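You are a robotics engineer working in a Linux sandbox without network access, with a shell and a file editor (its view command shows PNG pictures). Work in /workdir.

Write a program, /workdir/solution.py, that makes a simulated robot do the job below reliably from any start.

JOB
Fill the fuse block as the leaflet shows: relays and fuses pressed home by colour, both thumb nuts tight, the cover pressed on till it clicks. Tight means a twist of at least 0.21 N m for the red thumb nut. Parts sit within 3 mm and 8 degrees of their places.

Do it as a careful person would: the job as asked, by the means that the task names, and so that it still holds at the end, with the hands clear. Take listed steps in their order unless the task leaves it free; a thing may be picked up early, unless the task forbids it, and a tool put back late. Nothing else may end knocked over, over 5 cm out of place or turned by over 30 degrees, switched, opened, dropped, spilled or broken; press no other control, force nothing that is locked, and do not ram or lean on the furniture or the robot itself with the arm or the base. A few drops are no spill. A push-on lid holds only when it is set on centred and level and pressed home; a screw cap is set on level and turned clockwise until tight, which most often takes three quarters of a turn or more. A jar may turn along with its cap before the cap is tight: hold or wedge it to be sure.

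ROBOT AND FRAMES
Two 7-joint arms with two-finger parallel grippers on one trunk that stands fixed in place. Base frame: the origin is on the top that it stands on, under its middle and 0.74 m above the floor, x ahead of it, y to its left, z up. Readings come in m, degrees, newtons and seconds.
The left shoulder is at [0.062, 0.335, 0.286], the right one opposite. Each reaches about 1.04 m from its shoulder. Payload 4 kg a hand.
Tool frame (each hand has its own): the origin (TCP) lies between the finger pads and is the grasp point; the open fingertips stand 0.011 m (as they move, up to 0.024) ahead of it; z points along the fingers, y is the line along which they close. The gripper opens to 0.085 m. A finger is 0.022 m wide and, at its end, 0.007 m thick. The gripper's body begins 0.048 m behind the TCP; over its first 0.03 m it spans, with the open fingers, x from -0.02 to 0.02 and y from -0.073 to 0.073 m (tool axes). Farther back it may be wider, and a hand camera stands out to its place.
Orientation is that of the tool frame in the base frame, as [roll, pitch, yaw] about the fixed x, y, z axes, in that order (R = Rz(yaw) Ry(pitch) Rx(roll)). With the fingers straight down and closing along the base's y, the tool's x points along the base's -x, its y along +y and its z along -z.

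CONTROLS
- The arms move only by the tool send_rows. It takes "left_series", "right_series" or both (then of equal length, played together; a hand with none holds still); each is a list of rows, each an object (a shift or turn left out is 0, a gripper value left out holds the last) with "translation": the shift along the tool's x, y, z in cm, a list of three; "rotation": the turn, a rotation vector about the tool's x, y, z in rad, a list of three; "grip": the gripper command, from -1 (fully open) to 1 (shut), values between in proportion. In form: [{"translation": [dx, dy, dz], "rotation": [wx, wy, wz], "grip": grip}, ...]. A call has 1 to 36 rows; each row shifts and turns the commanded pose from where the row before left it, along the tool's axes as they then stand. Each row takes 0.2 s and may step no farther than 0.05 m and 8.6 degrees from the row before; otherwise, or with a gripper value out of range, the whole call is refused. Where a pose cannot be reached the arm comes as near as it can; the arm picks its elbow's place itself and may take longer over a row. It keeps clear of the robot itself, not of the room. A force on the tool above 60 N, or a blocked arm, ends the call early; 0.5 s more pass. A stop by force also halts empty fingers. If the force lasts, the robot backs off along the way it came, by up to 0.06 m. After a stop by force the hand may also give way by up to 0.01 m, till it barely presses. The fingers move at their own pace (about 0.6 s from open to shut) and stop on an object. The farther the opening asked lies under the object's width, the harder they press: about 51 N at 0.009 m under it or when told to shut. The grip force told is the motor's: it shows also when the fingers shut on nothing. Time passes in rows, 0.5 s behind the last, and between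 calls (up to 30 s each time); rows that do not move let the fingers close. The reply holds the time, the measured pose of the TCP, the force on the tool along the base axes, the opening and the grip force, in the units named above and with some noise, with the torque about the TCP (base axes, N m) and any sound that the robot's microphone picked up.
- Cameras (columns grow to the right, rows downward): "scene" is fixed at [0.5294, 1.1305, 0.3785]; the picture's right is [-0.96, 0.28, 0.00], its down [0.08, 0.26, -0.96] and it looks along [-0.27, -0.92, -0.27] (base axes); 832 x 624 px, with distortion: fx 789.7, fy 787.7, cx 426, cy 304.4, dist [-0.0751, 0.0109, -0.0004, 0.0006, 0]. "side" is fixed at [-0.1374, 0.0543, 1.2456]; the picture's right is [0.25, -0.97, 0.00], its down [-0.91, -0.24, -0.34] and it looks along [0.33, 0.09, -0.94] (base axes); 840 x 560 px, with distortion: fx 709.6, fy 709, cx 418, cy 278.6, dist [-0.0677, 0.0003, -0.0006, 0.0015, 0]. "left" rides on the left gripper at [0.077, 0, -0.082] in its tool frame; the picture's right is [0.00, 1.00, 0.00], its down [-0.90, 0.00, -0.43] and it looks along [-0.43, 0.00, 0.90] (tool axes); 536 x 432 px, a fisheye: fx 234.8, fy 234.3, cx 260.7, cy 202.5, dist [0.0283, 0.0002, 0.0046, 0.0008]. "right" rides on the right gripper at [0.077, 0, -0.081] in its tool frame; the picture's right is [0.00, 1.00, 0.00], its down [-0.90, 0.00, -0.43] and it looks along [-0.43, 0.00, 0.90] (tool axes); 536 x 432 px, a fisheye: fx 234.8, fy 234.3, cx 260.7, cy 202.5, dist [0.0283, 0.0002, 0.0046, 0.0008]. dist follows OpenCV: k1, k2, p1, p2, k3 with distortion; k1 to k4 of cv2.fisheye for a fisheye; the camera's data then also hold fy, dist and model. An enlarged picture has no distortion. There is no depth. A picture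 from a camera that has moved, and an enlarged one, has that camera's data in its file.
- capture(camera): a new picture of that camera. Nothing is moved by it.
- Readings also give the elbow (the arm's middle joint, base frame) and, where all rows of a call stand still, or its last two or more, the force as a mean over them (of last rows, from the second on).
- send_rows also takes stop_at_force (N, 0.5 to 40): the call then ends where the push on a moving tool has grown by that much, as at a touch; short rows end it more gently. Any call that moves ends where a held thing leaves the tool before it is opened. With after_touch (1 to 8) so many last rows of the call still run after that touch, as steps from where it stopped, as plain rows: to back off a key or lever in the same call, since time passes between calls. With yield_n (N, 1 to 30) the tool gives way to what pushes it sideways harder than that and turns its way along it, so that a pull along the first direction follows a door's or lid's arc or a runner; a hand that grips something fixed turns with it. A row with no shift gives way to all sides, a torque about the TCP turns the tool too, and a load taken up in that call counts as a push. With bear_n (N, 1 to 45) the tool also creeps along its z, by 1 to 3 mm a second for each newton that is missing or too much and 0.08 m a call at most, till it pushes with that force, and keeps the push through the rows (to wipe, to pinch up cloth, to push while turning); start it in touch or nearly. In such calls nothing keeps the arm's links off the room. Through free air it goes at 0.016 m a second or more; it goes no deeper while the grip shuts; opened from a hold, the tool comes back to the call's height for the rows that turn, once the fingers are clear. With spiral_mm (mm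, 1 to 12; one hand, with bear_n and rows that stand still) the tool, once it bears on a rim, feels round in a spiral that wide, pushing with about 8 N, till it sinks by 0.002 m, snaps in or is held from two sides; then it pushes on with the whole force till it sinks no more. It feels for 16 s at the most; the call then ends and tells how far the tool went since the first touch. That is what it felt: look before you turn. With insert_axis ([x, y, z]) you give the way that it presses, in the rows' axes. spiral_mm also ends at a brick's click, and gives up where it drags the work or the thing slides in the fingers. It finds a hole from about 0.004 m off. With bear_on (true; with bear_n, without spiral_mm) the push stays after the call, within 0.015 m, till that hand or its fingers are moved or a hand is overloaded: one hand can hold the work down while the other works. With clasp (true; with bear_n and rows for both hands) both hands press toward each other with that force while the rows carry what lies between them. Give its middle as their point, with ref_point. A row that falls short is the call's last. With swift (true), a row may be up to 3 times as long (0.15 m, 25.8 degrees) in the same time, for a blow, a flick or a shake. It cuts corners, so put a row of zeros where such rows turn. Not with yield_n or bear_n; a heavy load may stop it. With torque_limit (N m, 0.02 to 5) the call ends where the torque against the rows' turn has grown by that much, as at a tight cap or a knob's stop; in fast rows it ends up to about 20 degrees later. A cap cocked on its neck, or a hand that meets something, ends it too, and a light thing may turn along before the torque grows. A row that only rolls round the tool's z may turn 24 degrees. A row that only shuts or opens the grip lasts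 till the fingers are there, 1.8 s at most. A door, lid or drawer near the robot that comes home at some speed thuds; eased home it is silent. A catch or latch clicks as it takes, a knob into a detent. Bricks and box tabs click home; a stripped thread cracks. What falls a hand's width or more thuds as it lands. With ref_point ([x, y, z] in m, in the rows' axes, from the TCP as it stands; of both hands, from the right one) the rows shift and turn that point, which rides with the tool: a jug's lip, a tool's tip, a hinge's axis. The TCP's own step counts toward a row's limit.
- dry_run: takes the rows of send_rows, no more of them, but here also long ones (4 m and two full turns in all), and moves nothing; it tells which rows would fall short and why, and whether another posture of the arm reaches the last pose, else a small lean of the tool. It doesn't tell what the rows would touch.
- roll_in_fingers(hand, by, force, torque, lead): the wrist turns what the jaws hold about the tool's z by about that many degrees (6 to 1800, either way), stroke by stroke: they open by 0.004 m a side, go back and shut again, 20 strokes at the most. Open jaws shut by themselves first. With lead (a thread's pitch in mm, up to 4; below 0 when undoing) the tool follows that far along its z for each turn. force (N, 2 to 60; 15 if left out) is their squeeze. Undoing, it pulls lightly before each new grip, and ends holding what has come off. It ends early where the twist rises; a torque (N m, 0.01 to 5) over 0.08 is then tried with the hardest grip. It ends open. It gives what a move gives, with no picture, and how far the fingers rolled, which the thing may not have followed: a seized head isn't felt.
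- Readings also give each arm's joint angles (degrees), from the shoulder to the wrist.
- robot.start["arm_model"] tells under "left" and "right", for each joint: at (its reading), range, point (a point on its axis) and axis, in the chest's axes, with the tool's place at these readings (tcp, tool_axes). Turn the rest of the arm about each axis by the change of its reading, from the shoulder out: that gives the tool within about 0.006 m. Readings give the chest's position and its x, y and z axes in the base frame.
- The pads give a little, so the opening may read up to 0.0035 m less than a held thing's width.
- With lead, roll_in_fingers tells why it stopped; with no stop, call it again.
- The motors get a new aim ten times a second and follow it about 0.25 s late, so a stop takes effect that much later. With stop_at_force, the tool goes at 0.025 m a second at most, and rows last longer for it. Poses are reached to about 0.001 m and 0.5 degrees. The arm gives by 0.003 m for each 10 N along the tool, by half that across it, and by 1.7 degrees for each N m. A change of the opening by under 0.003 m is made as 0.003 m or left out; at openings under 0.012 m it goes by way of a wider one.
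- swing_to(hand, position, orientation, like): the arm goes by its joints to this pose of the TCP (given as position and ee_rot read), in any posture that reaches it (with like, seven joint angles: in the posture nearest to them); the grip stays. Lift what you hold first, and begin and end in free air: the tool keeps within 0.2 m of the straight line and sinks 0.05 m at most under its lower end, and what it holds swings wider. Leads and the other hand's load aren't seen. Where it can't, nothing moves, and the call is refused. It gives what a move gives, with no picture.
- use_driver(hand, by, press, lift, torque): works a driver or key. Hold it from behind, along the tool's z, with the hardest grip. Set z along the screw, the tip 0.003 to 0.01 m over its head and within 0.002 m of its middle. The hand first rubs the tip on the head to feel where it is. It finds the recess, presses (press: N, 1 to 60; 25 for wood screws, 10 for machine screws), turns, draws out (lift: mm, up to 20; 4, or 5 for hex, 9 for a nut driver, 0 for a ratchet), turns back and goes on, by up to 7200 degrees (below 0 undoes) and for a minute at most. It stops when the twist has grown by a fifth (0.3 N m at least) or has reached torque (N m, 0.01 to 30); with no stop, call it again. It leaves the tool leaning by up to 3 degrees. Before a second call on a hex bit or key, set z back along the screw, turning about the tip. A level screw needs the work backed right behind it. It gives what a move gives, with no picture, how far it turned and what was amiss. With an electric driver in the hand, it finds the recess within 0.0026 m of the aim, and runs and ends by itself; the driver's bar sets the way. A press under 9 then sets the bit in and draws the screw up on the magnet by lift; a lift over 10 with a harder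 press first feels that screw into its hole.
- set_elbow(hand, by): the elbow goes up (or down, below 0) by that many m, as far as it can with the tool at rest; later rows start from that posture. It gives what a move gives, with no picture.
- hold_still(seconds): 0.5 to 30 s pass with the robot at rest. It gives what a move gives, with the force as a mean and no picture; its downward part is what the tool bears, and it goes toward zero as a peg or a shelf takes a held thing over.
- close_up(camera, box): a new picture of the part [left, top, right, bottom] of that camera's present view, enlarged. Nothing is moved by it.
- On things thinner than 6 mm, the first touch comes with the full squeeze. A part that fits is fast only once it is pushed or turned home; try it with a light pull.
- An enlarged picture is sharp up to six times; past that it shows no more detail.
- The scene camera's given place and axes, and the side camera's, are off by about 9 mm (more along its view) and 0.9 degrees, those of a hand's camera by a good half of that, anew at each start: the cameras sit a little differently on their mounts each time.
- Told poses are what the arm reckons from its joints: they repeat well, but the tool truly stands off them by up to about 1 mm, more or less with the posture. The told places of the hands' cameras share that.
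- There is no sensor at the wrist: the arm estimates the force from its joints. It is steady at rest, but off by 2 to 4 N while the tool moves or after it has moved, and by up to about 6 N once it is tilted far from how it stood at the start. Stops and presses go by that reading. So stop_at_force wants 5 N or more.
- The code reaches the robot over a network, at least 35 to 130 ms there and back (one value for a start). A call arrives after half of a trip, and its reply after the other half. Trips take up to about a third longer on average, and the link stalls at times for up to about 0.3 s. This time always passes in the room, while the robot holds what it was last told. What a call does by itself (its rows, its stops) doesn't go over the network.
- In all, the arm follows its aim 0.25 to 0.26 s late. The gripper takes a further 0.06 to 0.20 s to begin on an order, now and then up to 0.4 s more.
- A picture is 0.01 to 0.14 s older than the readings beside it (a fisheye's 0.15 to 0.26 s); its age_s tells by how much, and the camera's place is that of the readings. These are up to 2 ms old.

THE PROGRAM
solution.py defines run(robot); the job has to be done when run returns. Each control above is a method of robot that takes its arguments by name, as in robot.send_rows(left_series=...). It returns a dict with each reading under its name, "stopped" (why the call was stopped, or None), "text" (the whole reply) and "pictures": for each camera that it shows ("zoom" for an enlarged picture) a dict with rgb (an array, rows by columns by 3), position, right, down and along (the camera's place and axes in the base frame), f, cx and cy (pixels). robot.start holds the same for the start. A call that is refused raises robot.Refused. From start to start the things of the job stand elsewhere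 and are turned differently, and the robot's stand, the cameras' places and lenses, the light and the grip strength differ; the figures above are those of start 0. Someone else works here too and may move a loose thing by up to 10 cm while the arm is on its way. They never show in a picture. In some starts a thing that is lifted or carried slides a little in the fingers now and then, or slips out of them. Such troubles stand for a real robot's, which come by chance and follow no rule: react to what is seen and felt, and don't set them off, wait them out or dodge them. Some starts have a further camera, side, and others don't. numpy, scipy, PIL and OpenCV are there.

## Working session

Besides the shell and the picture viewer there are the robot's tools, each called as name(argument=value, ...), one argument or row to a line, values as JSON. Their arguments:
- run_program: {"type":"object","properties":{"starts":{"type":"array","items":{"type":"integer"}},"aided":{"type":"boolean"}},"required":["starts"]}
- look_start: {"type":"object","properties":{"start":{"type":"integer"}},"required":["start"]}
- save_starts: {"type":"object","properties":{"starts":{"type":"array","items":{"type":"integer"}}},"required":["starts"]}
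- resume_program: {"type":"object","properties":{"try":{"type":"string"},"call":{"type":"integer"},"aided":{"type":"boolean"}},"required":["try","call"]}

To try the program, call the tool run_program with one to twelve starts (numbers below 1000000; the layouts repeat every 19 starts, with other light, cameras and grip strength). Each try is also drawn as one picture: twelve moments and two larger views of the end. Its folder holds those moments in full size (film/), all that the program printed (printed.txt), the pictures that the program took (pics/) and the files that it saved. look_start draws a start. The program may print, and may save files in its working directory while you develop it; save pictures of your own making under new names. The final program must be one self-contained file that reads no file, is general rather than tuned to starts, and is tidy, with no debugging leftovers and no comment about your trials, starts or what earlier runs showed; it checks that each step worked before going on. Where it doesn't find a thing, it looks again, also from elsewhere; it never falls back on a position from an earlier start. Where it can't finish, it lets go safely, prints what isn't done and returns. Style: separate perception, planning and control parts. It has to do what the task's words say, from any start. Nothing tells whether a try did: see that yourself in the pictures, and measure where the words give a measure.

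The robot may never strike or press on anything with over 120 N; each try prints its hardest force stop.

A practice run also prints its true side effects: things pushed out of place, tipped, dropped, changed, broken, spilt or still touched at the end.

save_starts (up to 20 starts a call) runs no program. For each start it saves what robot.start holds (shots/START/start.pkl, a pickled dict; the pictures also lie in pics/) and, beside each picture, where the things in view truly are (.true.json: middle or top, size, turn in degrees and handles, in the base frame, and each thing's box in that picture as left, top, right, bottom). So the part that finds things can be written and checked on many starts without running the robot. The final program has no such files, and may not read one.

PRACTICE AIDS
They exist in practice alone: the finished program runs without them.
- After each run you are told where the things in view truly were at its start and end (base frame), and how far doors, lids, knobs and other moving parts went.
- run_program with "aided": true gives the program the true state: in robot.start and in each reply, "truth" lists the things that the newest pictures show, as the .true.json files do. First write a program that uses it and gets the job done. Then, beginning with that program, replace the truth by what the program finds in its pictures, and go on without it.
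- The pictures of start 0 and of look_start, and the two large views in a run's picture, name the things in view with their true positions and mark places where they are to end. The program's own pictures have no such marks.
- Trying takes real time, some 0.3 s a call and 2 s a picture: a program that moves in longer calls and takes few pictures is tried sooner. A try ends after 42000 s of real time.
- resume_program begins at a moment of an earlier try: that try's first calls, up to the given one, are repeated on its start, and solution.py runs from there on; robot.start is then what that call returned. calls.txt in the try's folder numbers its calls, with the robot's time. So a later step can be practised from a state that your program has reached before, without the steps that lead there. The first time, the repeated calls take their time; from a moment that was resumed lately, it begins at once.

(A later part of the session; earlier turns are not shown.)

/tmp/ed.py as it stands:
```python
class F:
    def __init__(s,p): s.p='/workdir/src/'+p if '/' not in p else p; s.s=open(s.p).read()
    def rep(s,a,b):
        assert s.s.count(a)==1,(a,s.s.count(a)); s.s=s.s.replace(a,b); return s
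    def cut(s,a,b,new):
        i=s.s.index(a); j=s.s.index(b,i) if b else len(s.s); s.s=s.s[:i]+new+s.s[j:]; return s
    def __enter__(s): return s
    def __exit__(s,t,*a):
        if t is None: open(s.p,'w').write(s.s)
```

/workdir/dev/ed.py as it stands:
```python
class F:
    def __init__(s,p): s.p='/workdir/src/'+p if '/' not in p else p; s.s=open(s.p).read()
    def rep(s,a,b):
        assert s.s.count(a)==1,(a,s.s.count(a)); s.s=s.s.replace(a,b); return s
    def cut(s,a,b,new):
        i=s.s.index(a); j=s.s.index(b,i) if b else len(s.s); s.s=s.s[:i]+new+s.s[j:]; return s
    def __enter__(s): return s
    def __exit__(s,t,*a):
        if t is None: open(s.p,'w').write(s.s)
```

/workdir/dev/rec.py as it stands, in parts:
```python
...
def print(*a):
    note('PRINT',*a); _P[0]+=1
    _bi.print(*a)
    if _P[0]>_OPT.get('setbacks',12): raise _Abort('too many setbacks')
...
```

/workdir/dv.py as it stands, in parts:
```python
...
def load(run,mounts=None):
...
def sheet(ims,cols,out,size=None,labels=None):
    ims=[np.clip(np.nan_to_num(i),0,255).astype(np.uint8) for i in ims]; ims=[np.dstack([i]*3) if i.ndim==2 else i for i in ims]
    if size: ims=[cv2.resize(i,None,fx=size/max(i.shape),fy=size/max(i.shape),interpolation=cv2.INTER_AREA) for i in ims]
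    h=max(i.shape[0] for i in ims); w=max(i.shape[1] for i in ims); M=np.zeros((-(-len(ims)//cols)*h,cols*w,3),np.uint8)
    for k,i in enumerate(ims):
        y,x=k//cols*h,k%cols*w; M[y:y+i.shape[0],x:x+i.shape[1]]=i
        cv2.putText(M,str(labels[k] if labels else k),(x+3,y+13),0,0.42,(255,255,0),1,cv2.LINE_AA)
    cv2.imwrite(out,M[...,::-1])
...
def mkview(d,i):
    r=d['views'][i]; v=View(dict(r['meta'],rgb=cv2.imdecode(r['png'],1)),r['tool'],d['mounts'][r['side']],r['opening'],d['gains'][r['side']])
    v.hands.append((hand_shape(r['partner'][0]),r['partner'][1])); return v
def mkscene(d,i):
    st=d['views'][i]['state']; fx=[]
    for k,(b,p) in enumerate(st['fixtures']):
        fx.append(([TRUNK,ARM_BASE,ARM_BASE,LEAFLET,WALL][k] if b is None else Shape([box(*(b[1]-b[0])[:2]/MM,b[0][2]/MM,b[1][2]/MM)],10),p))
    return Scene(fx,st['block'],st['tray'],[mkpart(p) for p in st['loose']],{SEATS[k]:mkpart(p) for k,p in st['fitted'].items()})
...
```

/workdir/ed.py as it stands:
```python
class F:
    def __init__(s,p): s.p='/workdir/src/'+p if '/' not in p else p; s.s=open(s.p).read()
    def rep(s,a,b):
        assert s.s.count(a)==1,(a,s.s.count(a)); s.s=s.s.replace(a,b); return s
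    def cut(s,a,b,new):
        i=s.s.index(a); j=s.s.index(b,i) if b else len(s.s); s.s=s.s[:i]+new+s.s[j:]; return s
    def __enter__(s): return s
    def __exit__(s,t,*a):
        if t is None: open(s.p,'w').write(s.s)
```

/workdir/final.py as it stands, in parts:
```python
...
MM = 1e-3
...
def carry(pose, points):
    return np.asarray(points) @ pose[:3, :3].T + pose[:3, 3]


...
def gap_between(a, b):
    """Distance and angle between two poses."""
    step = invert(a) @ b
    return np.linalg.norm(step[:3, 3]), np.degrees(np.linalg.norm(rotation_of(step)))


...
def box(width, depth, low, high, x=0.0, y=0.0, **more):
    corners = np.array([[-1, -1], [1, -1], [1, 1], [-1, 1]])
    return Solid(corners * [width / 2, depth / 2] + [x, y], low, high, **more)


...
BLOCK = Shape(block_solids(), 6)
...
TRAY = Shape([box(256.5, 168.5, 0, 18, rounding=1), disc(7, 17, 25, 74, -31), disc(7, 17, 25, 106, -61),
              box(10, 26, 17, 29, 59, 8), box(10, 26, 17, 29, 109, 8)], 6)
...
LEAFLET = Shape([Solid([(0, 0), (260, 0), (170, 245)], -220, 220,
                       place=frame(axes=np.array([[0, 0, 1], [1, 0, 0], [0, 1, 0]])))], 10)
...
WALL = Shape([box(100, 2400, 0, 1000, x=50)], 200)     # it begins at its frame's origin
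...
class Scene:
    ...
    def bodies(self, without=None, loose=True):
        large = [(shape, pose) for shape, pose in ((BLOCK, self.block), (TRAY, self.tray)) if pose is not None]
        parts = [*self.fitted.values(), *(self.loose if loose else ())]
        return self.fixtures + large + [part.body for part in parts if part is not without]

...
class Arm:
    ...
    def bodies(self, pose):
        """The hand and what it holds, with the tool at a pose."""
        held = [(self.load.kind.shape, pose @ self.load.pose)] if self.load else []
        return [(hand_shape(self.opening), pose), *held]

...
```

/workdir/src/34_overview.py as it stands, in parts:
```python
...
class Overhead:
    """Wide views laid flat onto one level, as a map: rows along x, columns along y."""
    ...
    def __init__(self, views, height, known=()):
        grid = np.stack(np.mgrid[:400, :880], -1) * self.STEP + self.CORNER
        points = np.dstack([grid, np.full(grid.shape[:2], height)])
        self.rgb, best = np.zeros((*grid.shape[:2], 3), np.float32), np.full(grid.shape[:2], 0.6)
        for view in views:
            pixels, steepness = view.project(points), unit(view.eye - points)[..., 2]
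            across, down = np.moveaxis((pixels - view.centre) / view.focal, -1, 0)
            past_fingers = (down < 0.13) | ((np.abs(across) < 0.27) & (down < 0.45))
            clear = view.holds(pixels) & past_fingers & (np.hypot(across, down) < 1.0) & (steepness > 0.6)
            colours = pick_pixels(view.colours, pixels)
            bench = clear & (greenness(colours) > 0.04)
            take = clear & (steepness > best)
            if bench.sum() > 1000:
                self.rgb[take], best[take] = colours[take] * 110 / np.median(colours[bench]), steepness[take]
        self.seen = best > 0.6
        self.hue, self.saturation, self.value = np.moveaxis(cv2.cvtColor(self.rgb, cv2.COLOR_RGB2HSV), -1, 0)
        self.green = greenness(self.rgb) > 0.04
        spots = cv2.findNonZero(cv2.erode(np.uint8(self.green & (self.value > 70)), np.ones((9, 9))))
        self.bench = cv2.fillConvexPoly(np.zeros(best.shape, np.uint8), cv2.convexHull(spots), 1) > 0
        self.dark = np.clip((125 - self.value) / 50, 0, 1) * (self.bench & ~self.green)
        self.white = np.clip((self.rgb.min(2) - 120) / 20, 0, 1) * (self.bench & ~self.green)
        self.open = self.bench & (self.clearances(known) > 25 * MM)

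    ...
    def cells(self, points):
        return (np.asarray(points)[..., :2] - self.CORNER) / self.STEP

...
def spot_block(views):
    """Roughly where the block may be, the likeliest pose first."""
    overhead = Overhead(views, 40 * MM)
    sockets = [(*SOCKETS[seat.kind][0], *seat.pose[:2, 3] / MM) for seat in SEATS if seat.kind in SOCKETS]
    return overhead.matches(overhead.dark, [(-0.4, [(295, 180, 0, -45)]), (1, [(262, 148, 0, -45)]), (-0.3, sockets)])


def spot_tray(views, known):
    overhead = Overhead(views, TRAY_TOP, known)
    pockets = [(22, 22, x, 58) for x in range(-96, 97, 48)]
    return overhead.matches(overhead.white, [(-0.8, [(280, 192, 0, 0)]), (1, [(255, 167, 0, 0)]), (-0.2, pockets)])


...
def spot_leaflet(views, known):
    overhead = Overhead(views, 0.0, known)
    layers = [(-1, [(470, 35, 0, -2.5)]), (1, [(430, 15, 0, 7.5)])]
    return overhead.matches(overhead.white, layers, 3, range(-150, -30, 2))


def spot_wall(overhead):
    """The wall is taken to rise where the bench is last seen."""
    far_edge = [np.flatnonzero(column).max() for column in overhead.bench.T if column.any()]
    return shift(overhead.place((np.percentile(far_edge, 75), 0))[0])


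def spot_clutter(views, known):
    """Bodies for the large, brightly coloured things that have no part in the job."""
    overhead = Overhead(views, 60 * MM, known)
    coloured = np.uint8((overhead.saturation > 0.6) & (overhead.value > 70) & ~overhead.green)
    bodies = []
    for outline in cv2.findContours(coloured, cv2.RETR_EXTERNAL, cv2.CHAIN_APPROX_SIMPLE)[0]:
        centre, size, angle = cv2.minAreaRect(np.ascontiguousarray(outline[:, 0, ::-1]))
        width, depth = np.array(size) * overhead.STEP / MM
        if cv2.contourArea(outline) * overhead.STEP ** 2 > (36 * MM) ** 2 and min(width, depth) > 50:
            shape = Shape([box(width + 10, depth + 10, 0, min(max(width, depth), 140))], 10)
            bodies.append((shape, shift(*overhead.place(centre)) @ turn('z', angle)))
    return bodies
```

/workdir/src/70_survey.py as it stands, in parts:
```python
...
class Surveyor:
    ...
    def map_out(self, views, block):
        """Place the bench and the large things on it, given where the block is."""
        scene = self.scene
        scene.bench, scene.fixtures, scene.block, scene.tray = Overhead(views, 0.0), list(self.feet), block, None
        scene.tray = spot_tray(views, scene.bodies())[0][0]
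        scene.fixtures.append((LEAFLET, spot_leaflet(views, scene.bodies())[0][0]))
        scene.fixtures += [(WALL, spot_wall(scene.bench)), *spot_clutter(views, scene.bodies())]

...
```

View /tmp/v.png

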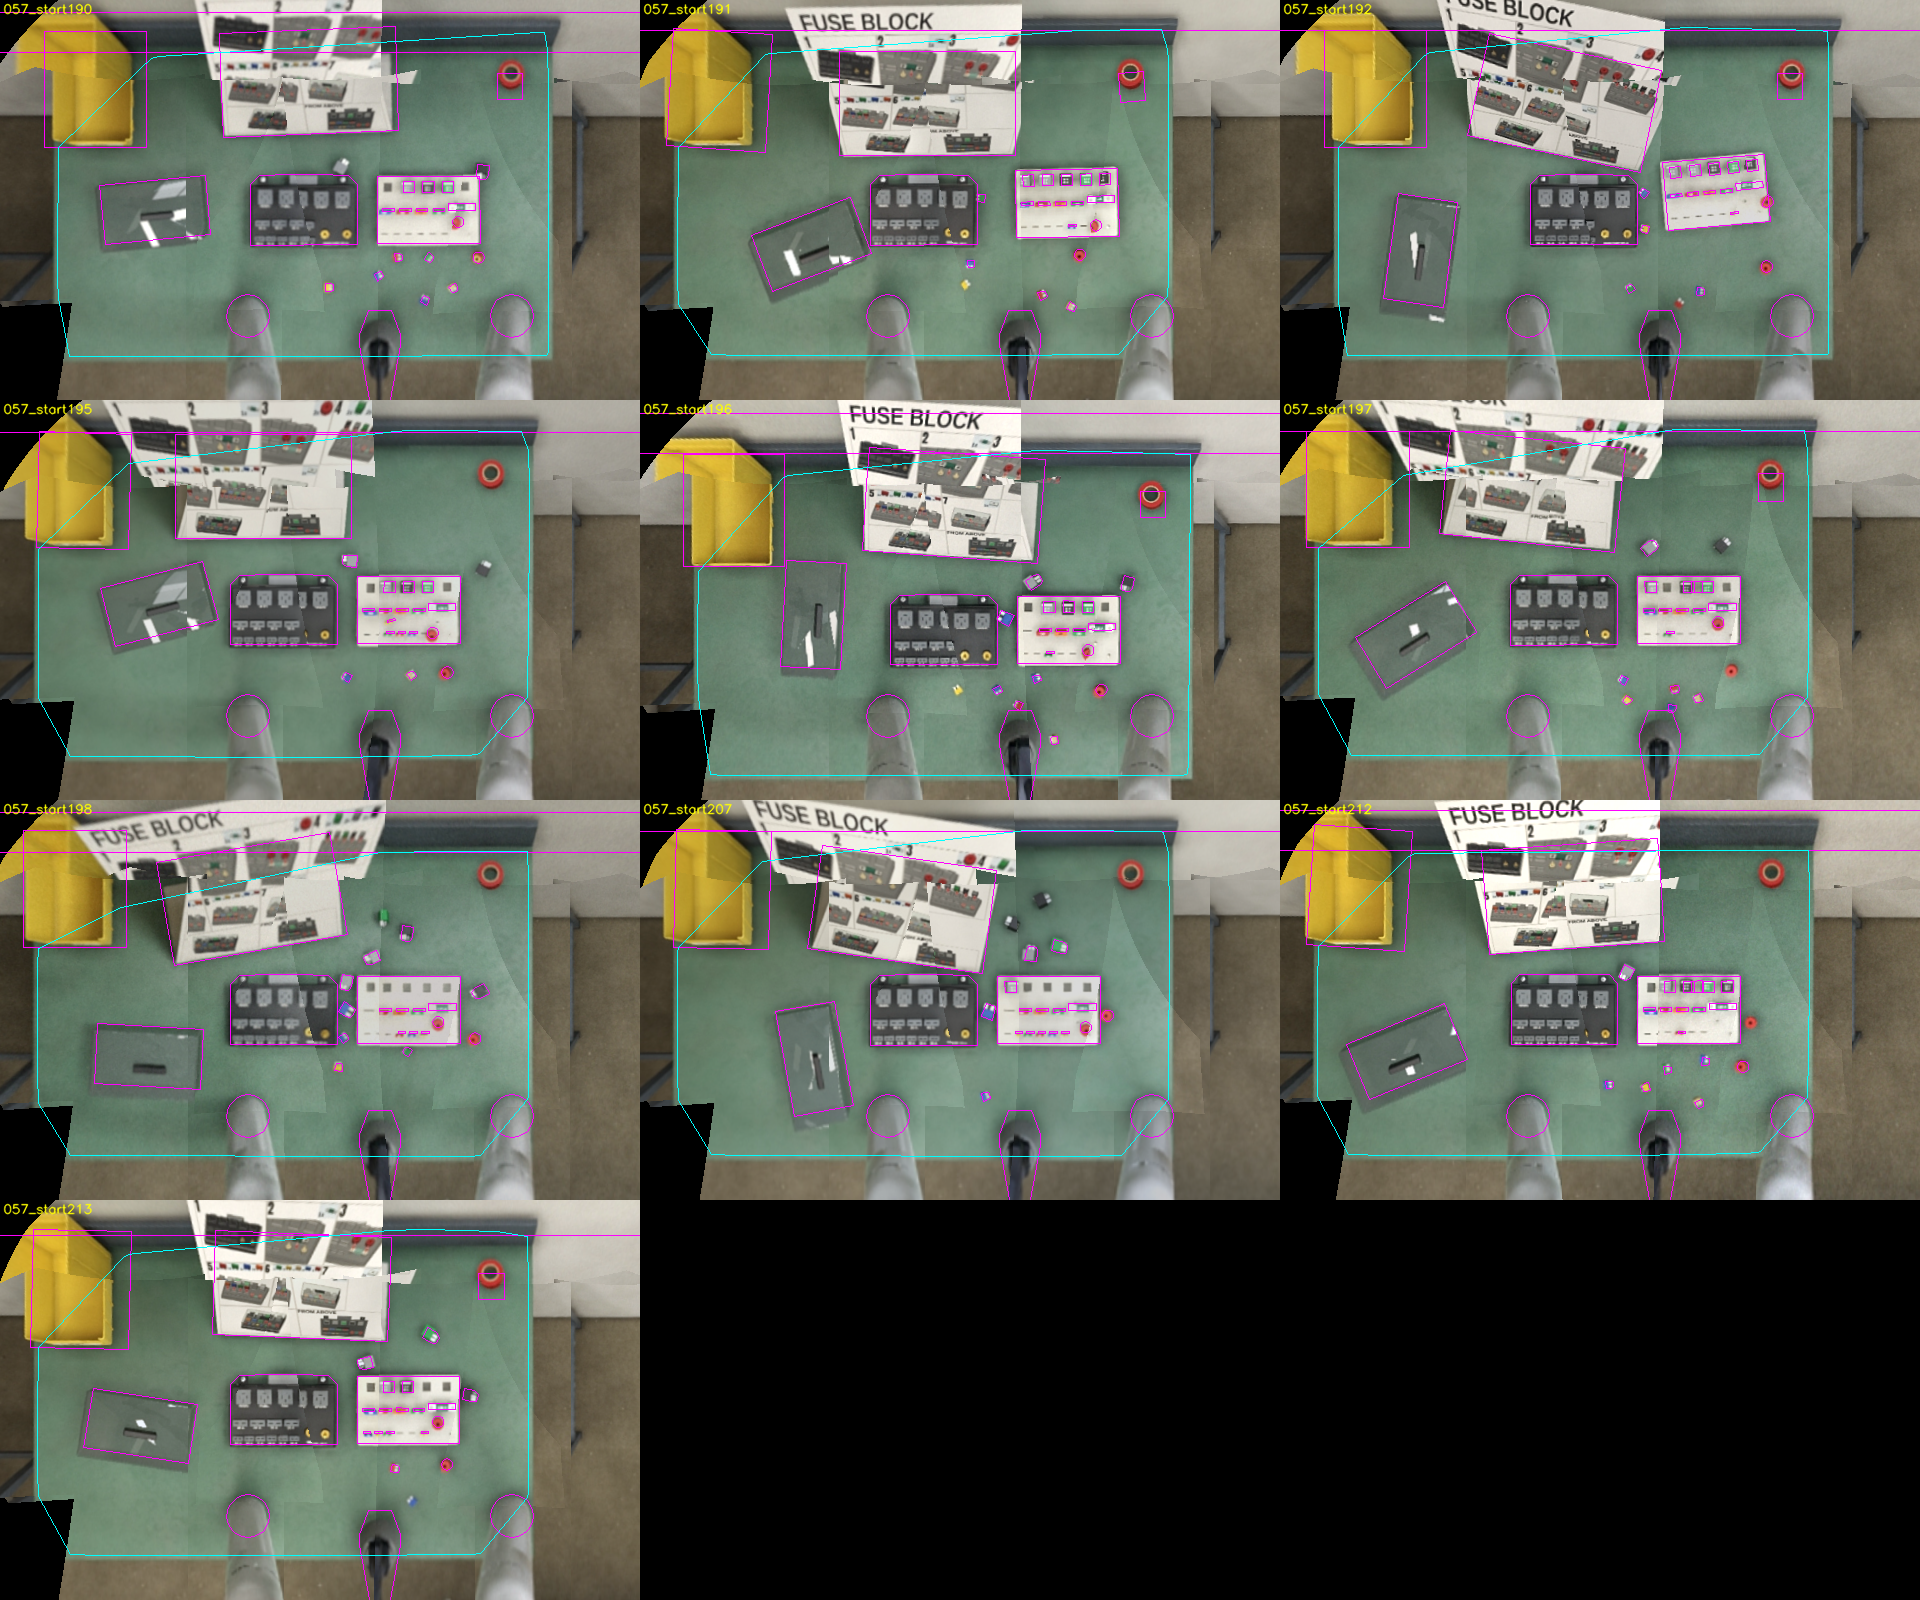

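```bash
cd /workdir && ./py - <<'E'
from ed import F
with F('34_overview.py') as f:
    f.rep("np.uint8(self.green & (self.value > 70))","np.uint8(self.green & (self.hue < 180) & (self.value > 70))")
    f.rep('''def spot_clutter(views, known):''','''def spot_clutter(views):''')
    f.rep('''    overhead = Overhead(views, 60 * MM, known)
    coloured = np.uint8((overhead.saturation > 0.6) &''','''    overhead = Overhead(views, 20 * MM)
    coloured = np.uint8((overhead.saturation > 0.5) &''')
    f.rep("box(width + 10, depth + 10, 0,","box(width + 15, depth + 15, 0,")
with F('70_survey.py') as f:
    f.rep("*spot_clutter(views, scene.bodies())]","*spot_clutter(views)]")
E
python build.py; cat > dev/ovh.py <<'E'
import sys
from dv import *
ims=[];lab=[]
for f in sorted(glob.glob(f'runs/{sys.argv[1]}*/rec.pkl')):
    d=pickle.load(open(f,'rb')); V=[mkview(d,i) for i,r in enumerate(d['views'][:8]) if r['tag']=='wide']
    o=Overhead(V,0.0); im=np.clip(o.rgb,0,255).astype(np.uint8).copy(); sc=mkscene(d,len(d['views'])-1)
    C=spot_clutter(V); W=spot_wall(o); lf=spot_leaflet(V,[(BLOCK,sc.block),(TRAY,sc.tray)]+sc.fixtures[:3])
    print(f[5:17],'wall %.3f'%W[0,3],[((s.high-s.low)/MM).round().tolist() for s,p in C],'hue',np.percentile(o.hue[o.bench&o.green],[1,50,99]),'leaflet',gap_between(lf[0][0],sc.fixtures[3][1]),'block',np.round([x[1] for x in spot_block(V)],2),'tray',np.round([x[1] for x in spot_tray(V,sc.fixtures[:3]+[(BLOCK,sc.block)])],2))
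    for sh,p in [(BLOCK,sc.block),(TRAY,sc.tray),(WALL,W),(LEAFLET,lf[0][0])]+C: cv2.polylines(im,[cv2.convexHull(np.int32(o.cells(carry(p,sh.corners))[:,::-1]))],True,(255,0,255),1)
    cv2.drawContours(im,cv2.findContours(np.uint8(o.bench),0,2)[0],-1,(0,255,255),1)
    ims.append(im[::-1,::-1][:250,60:700]); lab.append(f[5:17])
sheet(ims,3,'/tmp/v.png',labels=lab)
E
./py dev/ovh.py 057
```

```text
2781 lines
057_start190 wall 0.718 [[72.0, 80.0, 65.0], [285.0, 330.0, 140.0]] hue [118.25 140.56 151.56] leaflet (np.float64(0.0), np.float64(0.0)) block [0.65 0.48 0.43] tray [0.73 0.57 0.52]
057_start191 wall 0.723 [[75.0, 82.0, 68.0], [285.0, 331.0, 140.0]] hue [105.86 128.42 139.36] leaflet (np.float64(0.0), np.float64(0.0)) block [0.66 0.48 0.45] tray [0.72 0.56 0.51]
057_start192 wall 0.723 [[72.0, 80.0, 65.0], [288.0, 330.0, 140.0]] hue [112.63 136.8  147.15] leaflet (np.float64(0.0), np.float64(0.0)) block [0.71 0.51 0.47] tray [0.7  0.57 0.51]
057_start195 wall 0.723 [[75.0, 80.0, 65.0], [270.0, 326.0, 140.0]] hue [106.44 134.97 146.08] leaflet (np.float64(0.0), np.float64(0.0)) block [0.7  0.5  0.48] tray [0.72 0.55 0.5 ]
057_start196 wall 0.672 [[75.0, 80.0, 65.0], [288.0, 320.0, 140.0]] hue [115.32 138.5  154.19] leaflet (np.float64(0.0), np.float64(0.0)) block [0.65 0.47 0.43] tray [0.76 0.56 0.52]
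057_start197 wall 0.721 [[75.0, 80.0, 65.0], [290.0, 328.0, 140.0]] hue [103.21 133.67 144.9 ] leaflet (np.float64(0.0), np.float64(0.0)) block [0.67 0.49 0.46] tray [0.76 0.56 0.53]
057_start198 wall 0.718 [[72.0, 78.0, 62.0], [295.0, 333.0, 140.0]] hue [ 97.85 138.46 152.05] leaflet (np.float64(0.0), np.float64(0.0)) block [0.61 0.42 0.41] tray [0.71 0.53 0.52]
057_start207 wall 0.720 [[75.0, 80.0, 65.0], [270.0, 331.0, 140.0]] hue [103.79 141.46 162.06] leaflet (np.float64(0.0), np.float64(0.0)) block [0.68 0.49 0.46] tray [0.73 0.55 0.52]
057_start212 wall 0.723 [[75.0, 82.0, 68.0], [285.0, 336.0, 140.0]] hue [111.82 136.69 153.67] leaflet (np.float64(0.0), np.float64(0.0)) block [0.71 0.51 0.48] tray [0.74 0.59 0.52]
057_start213 wall 0.723 [[75.0, 82.0, 68.0], [279.0, 334.0, 140.0]] hue [104.26 126.36 139.98] leaflet (np.float64(0.0), np.float64(0.0)) block [0.69 0.5  0.47] tray [0.73 0.53 0.51]
```

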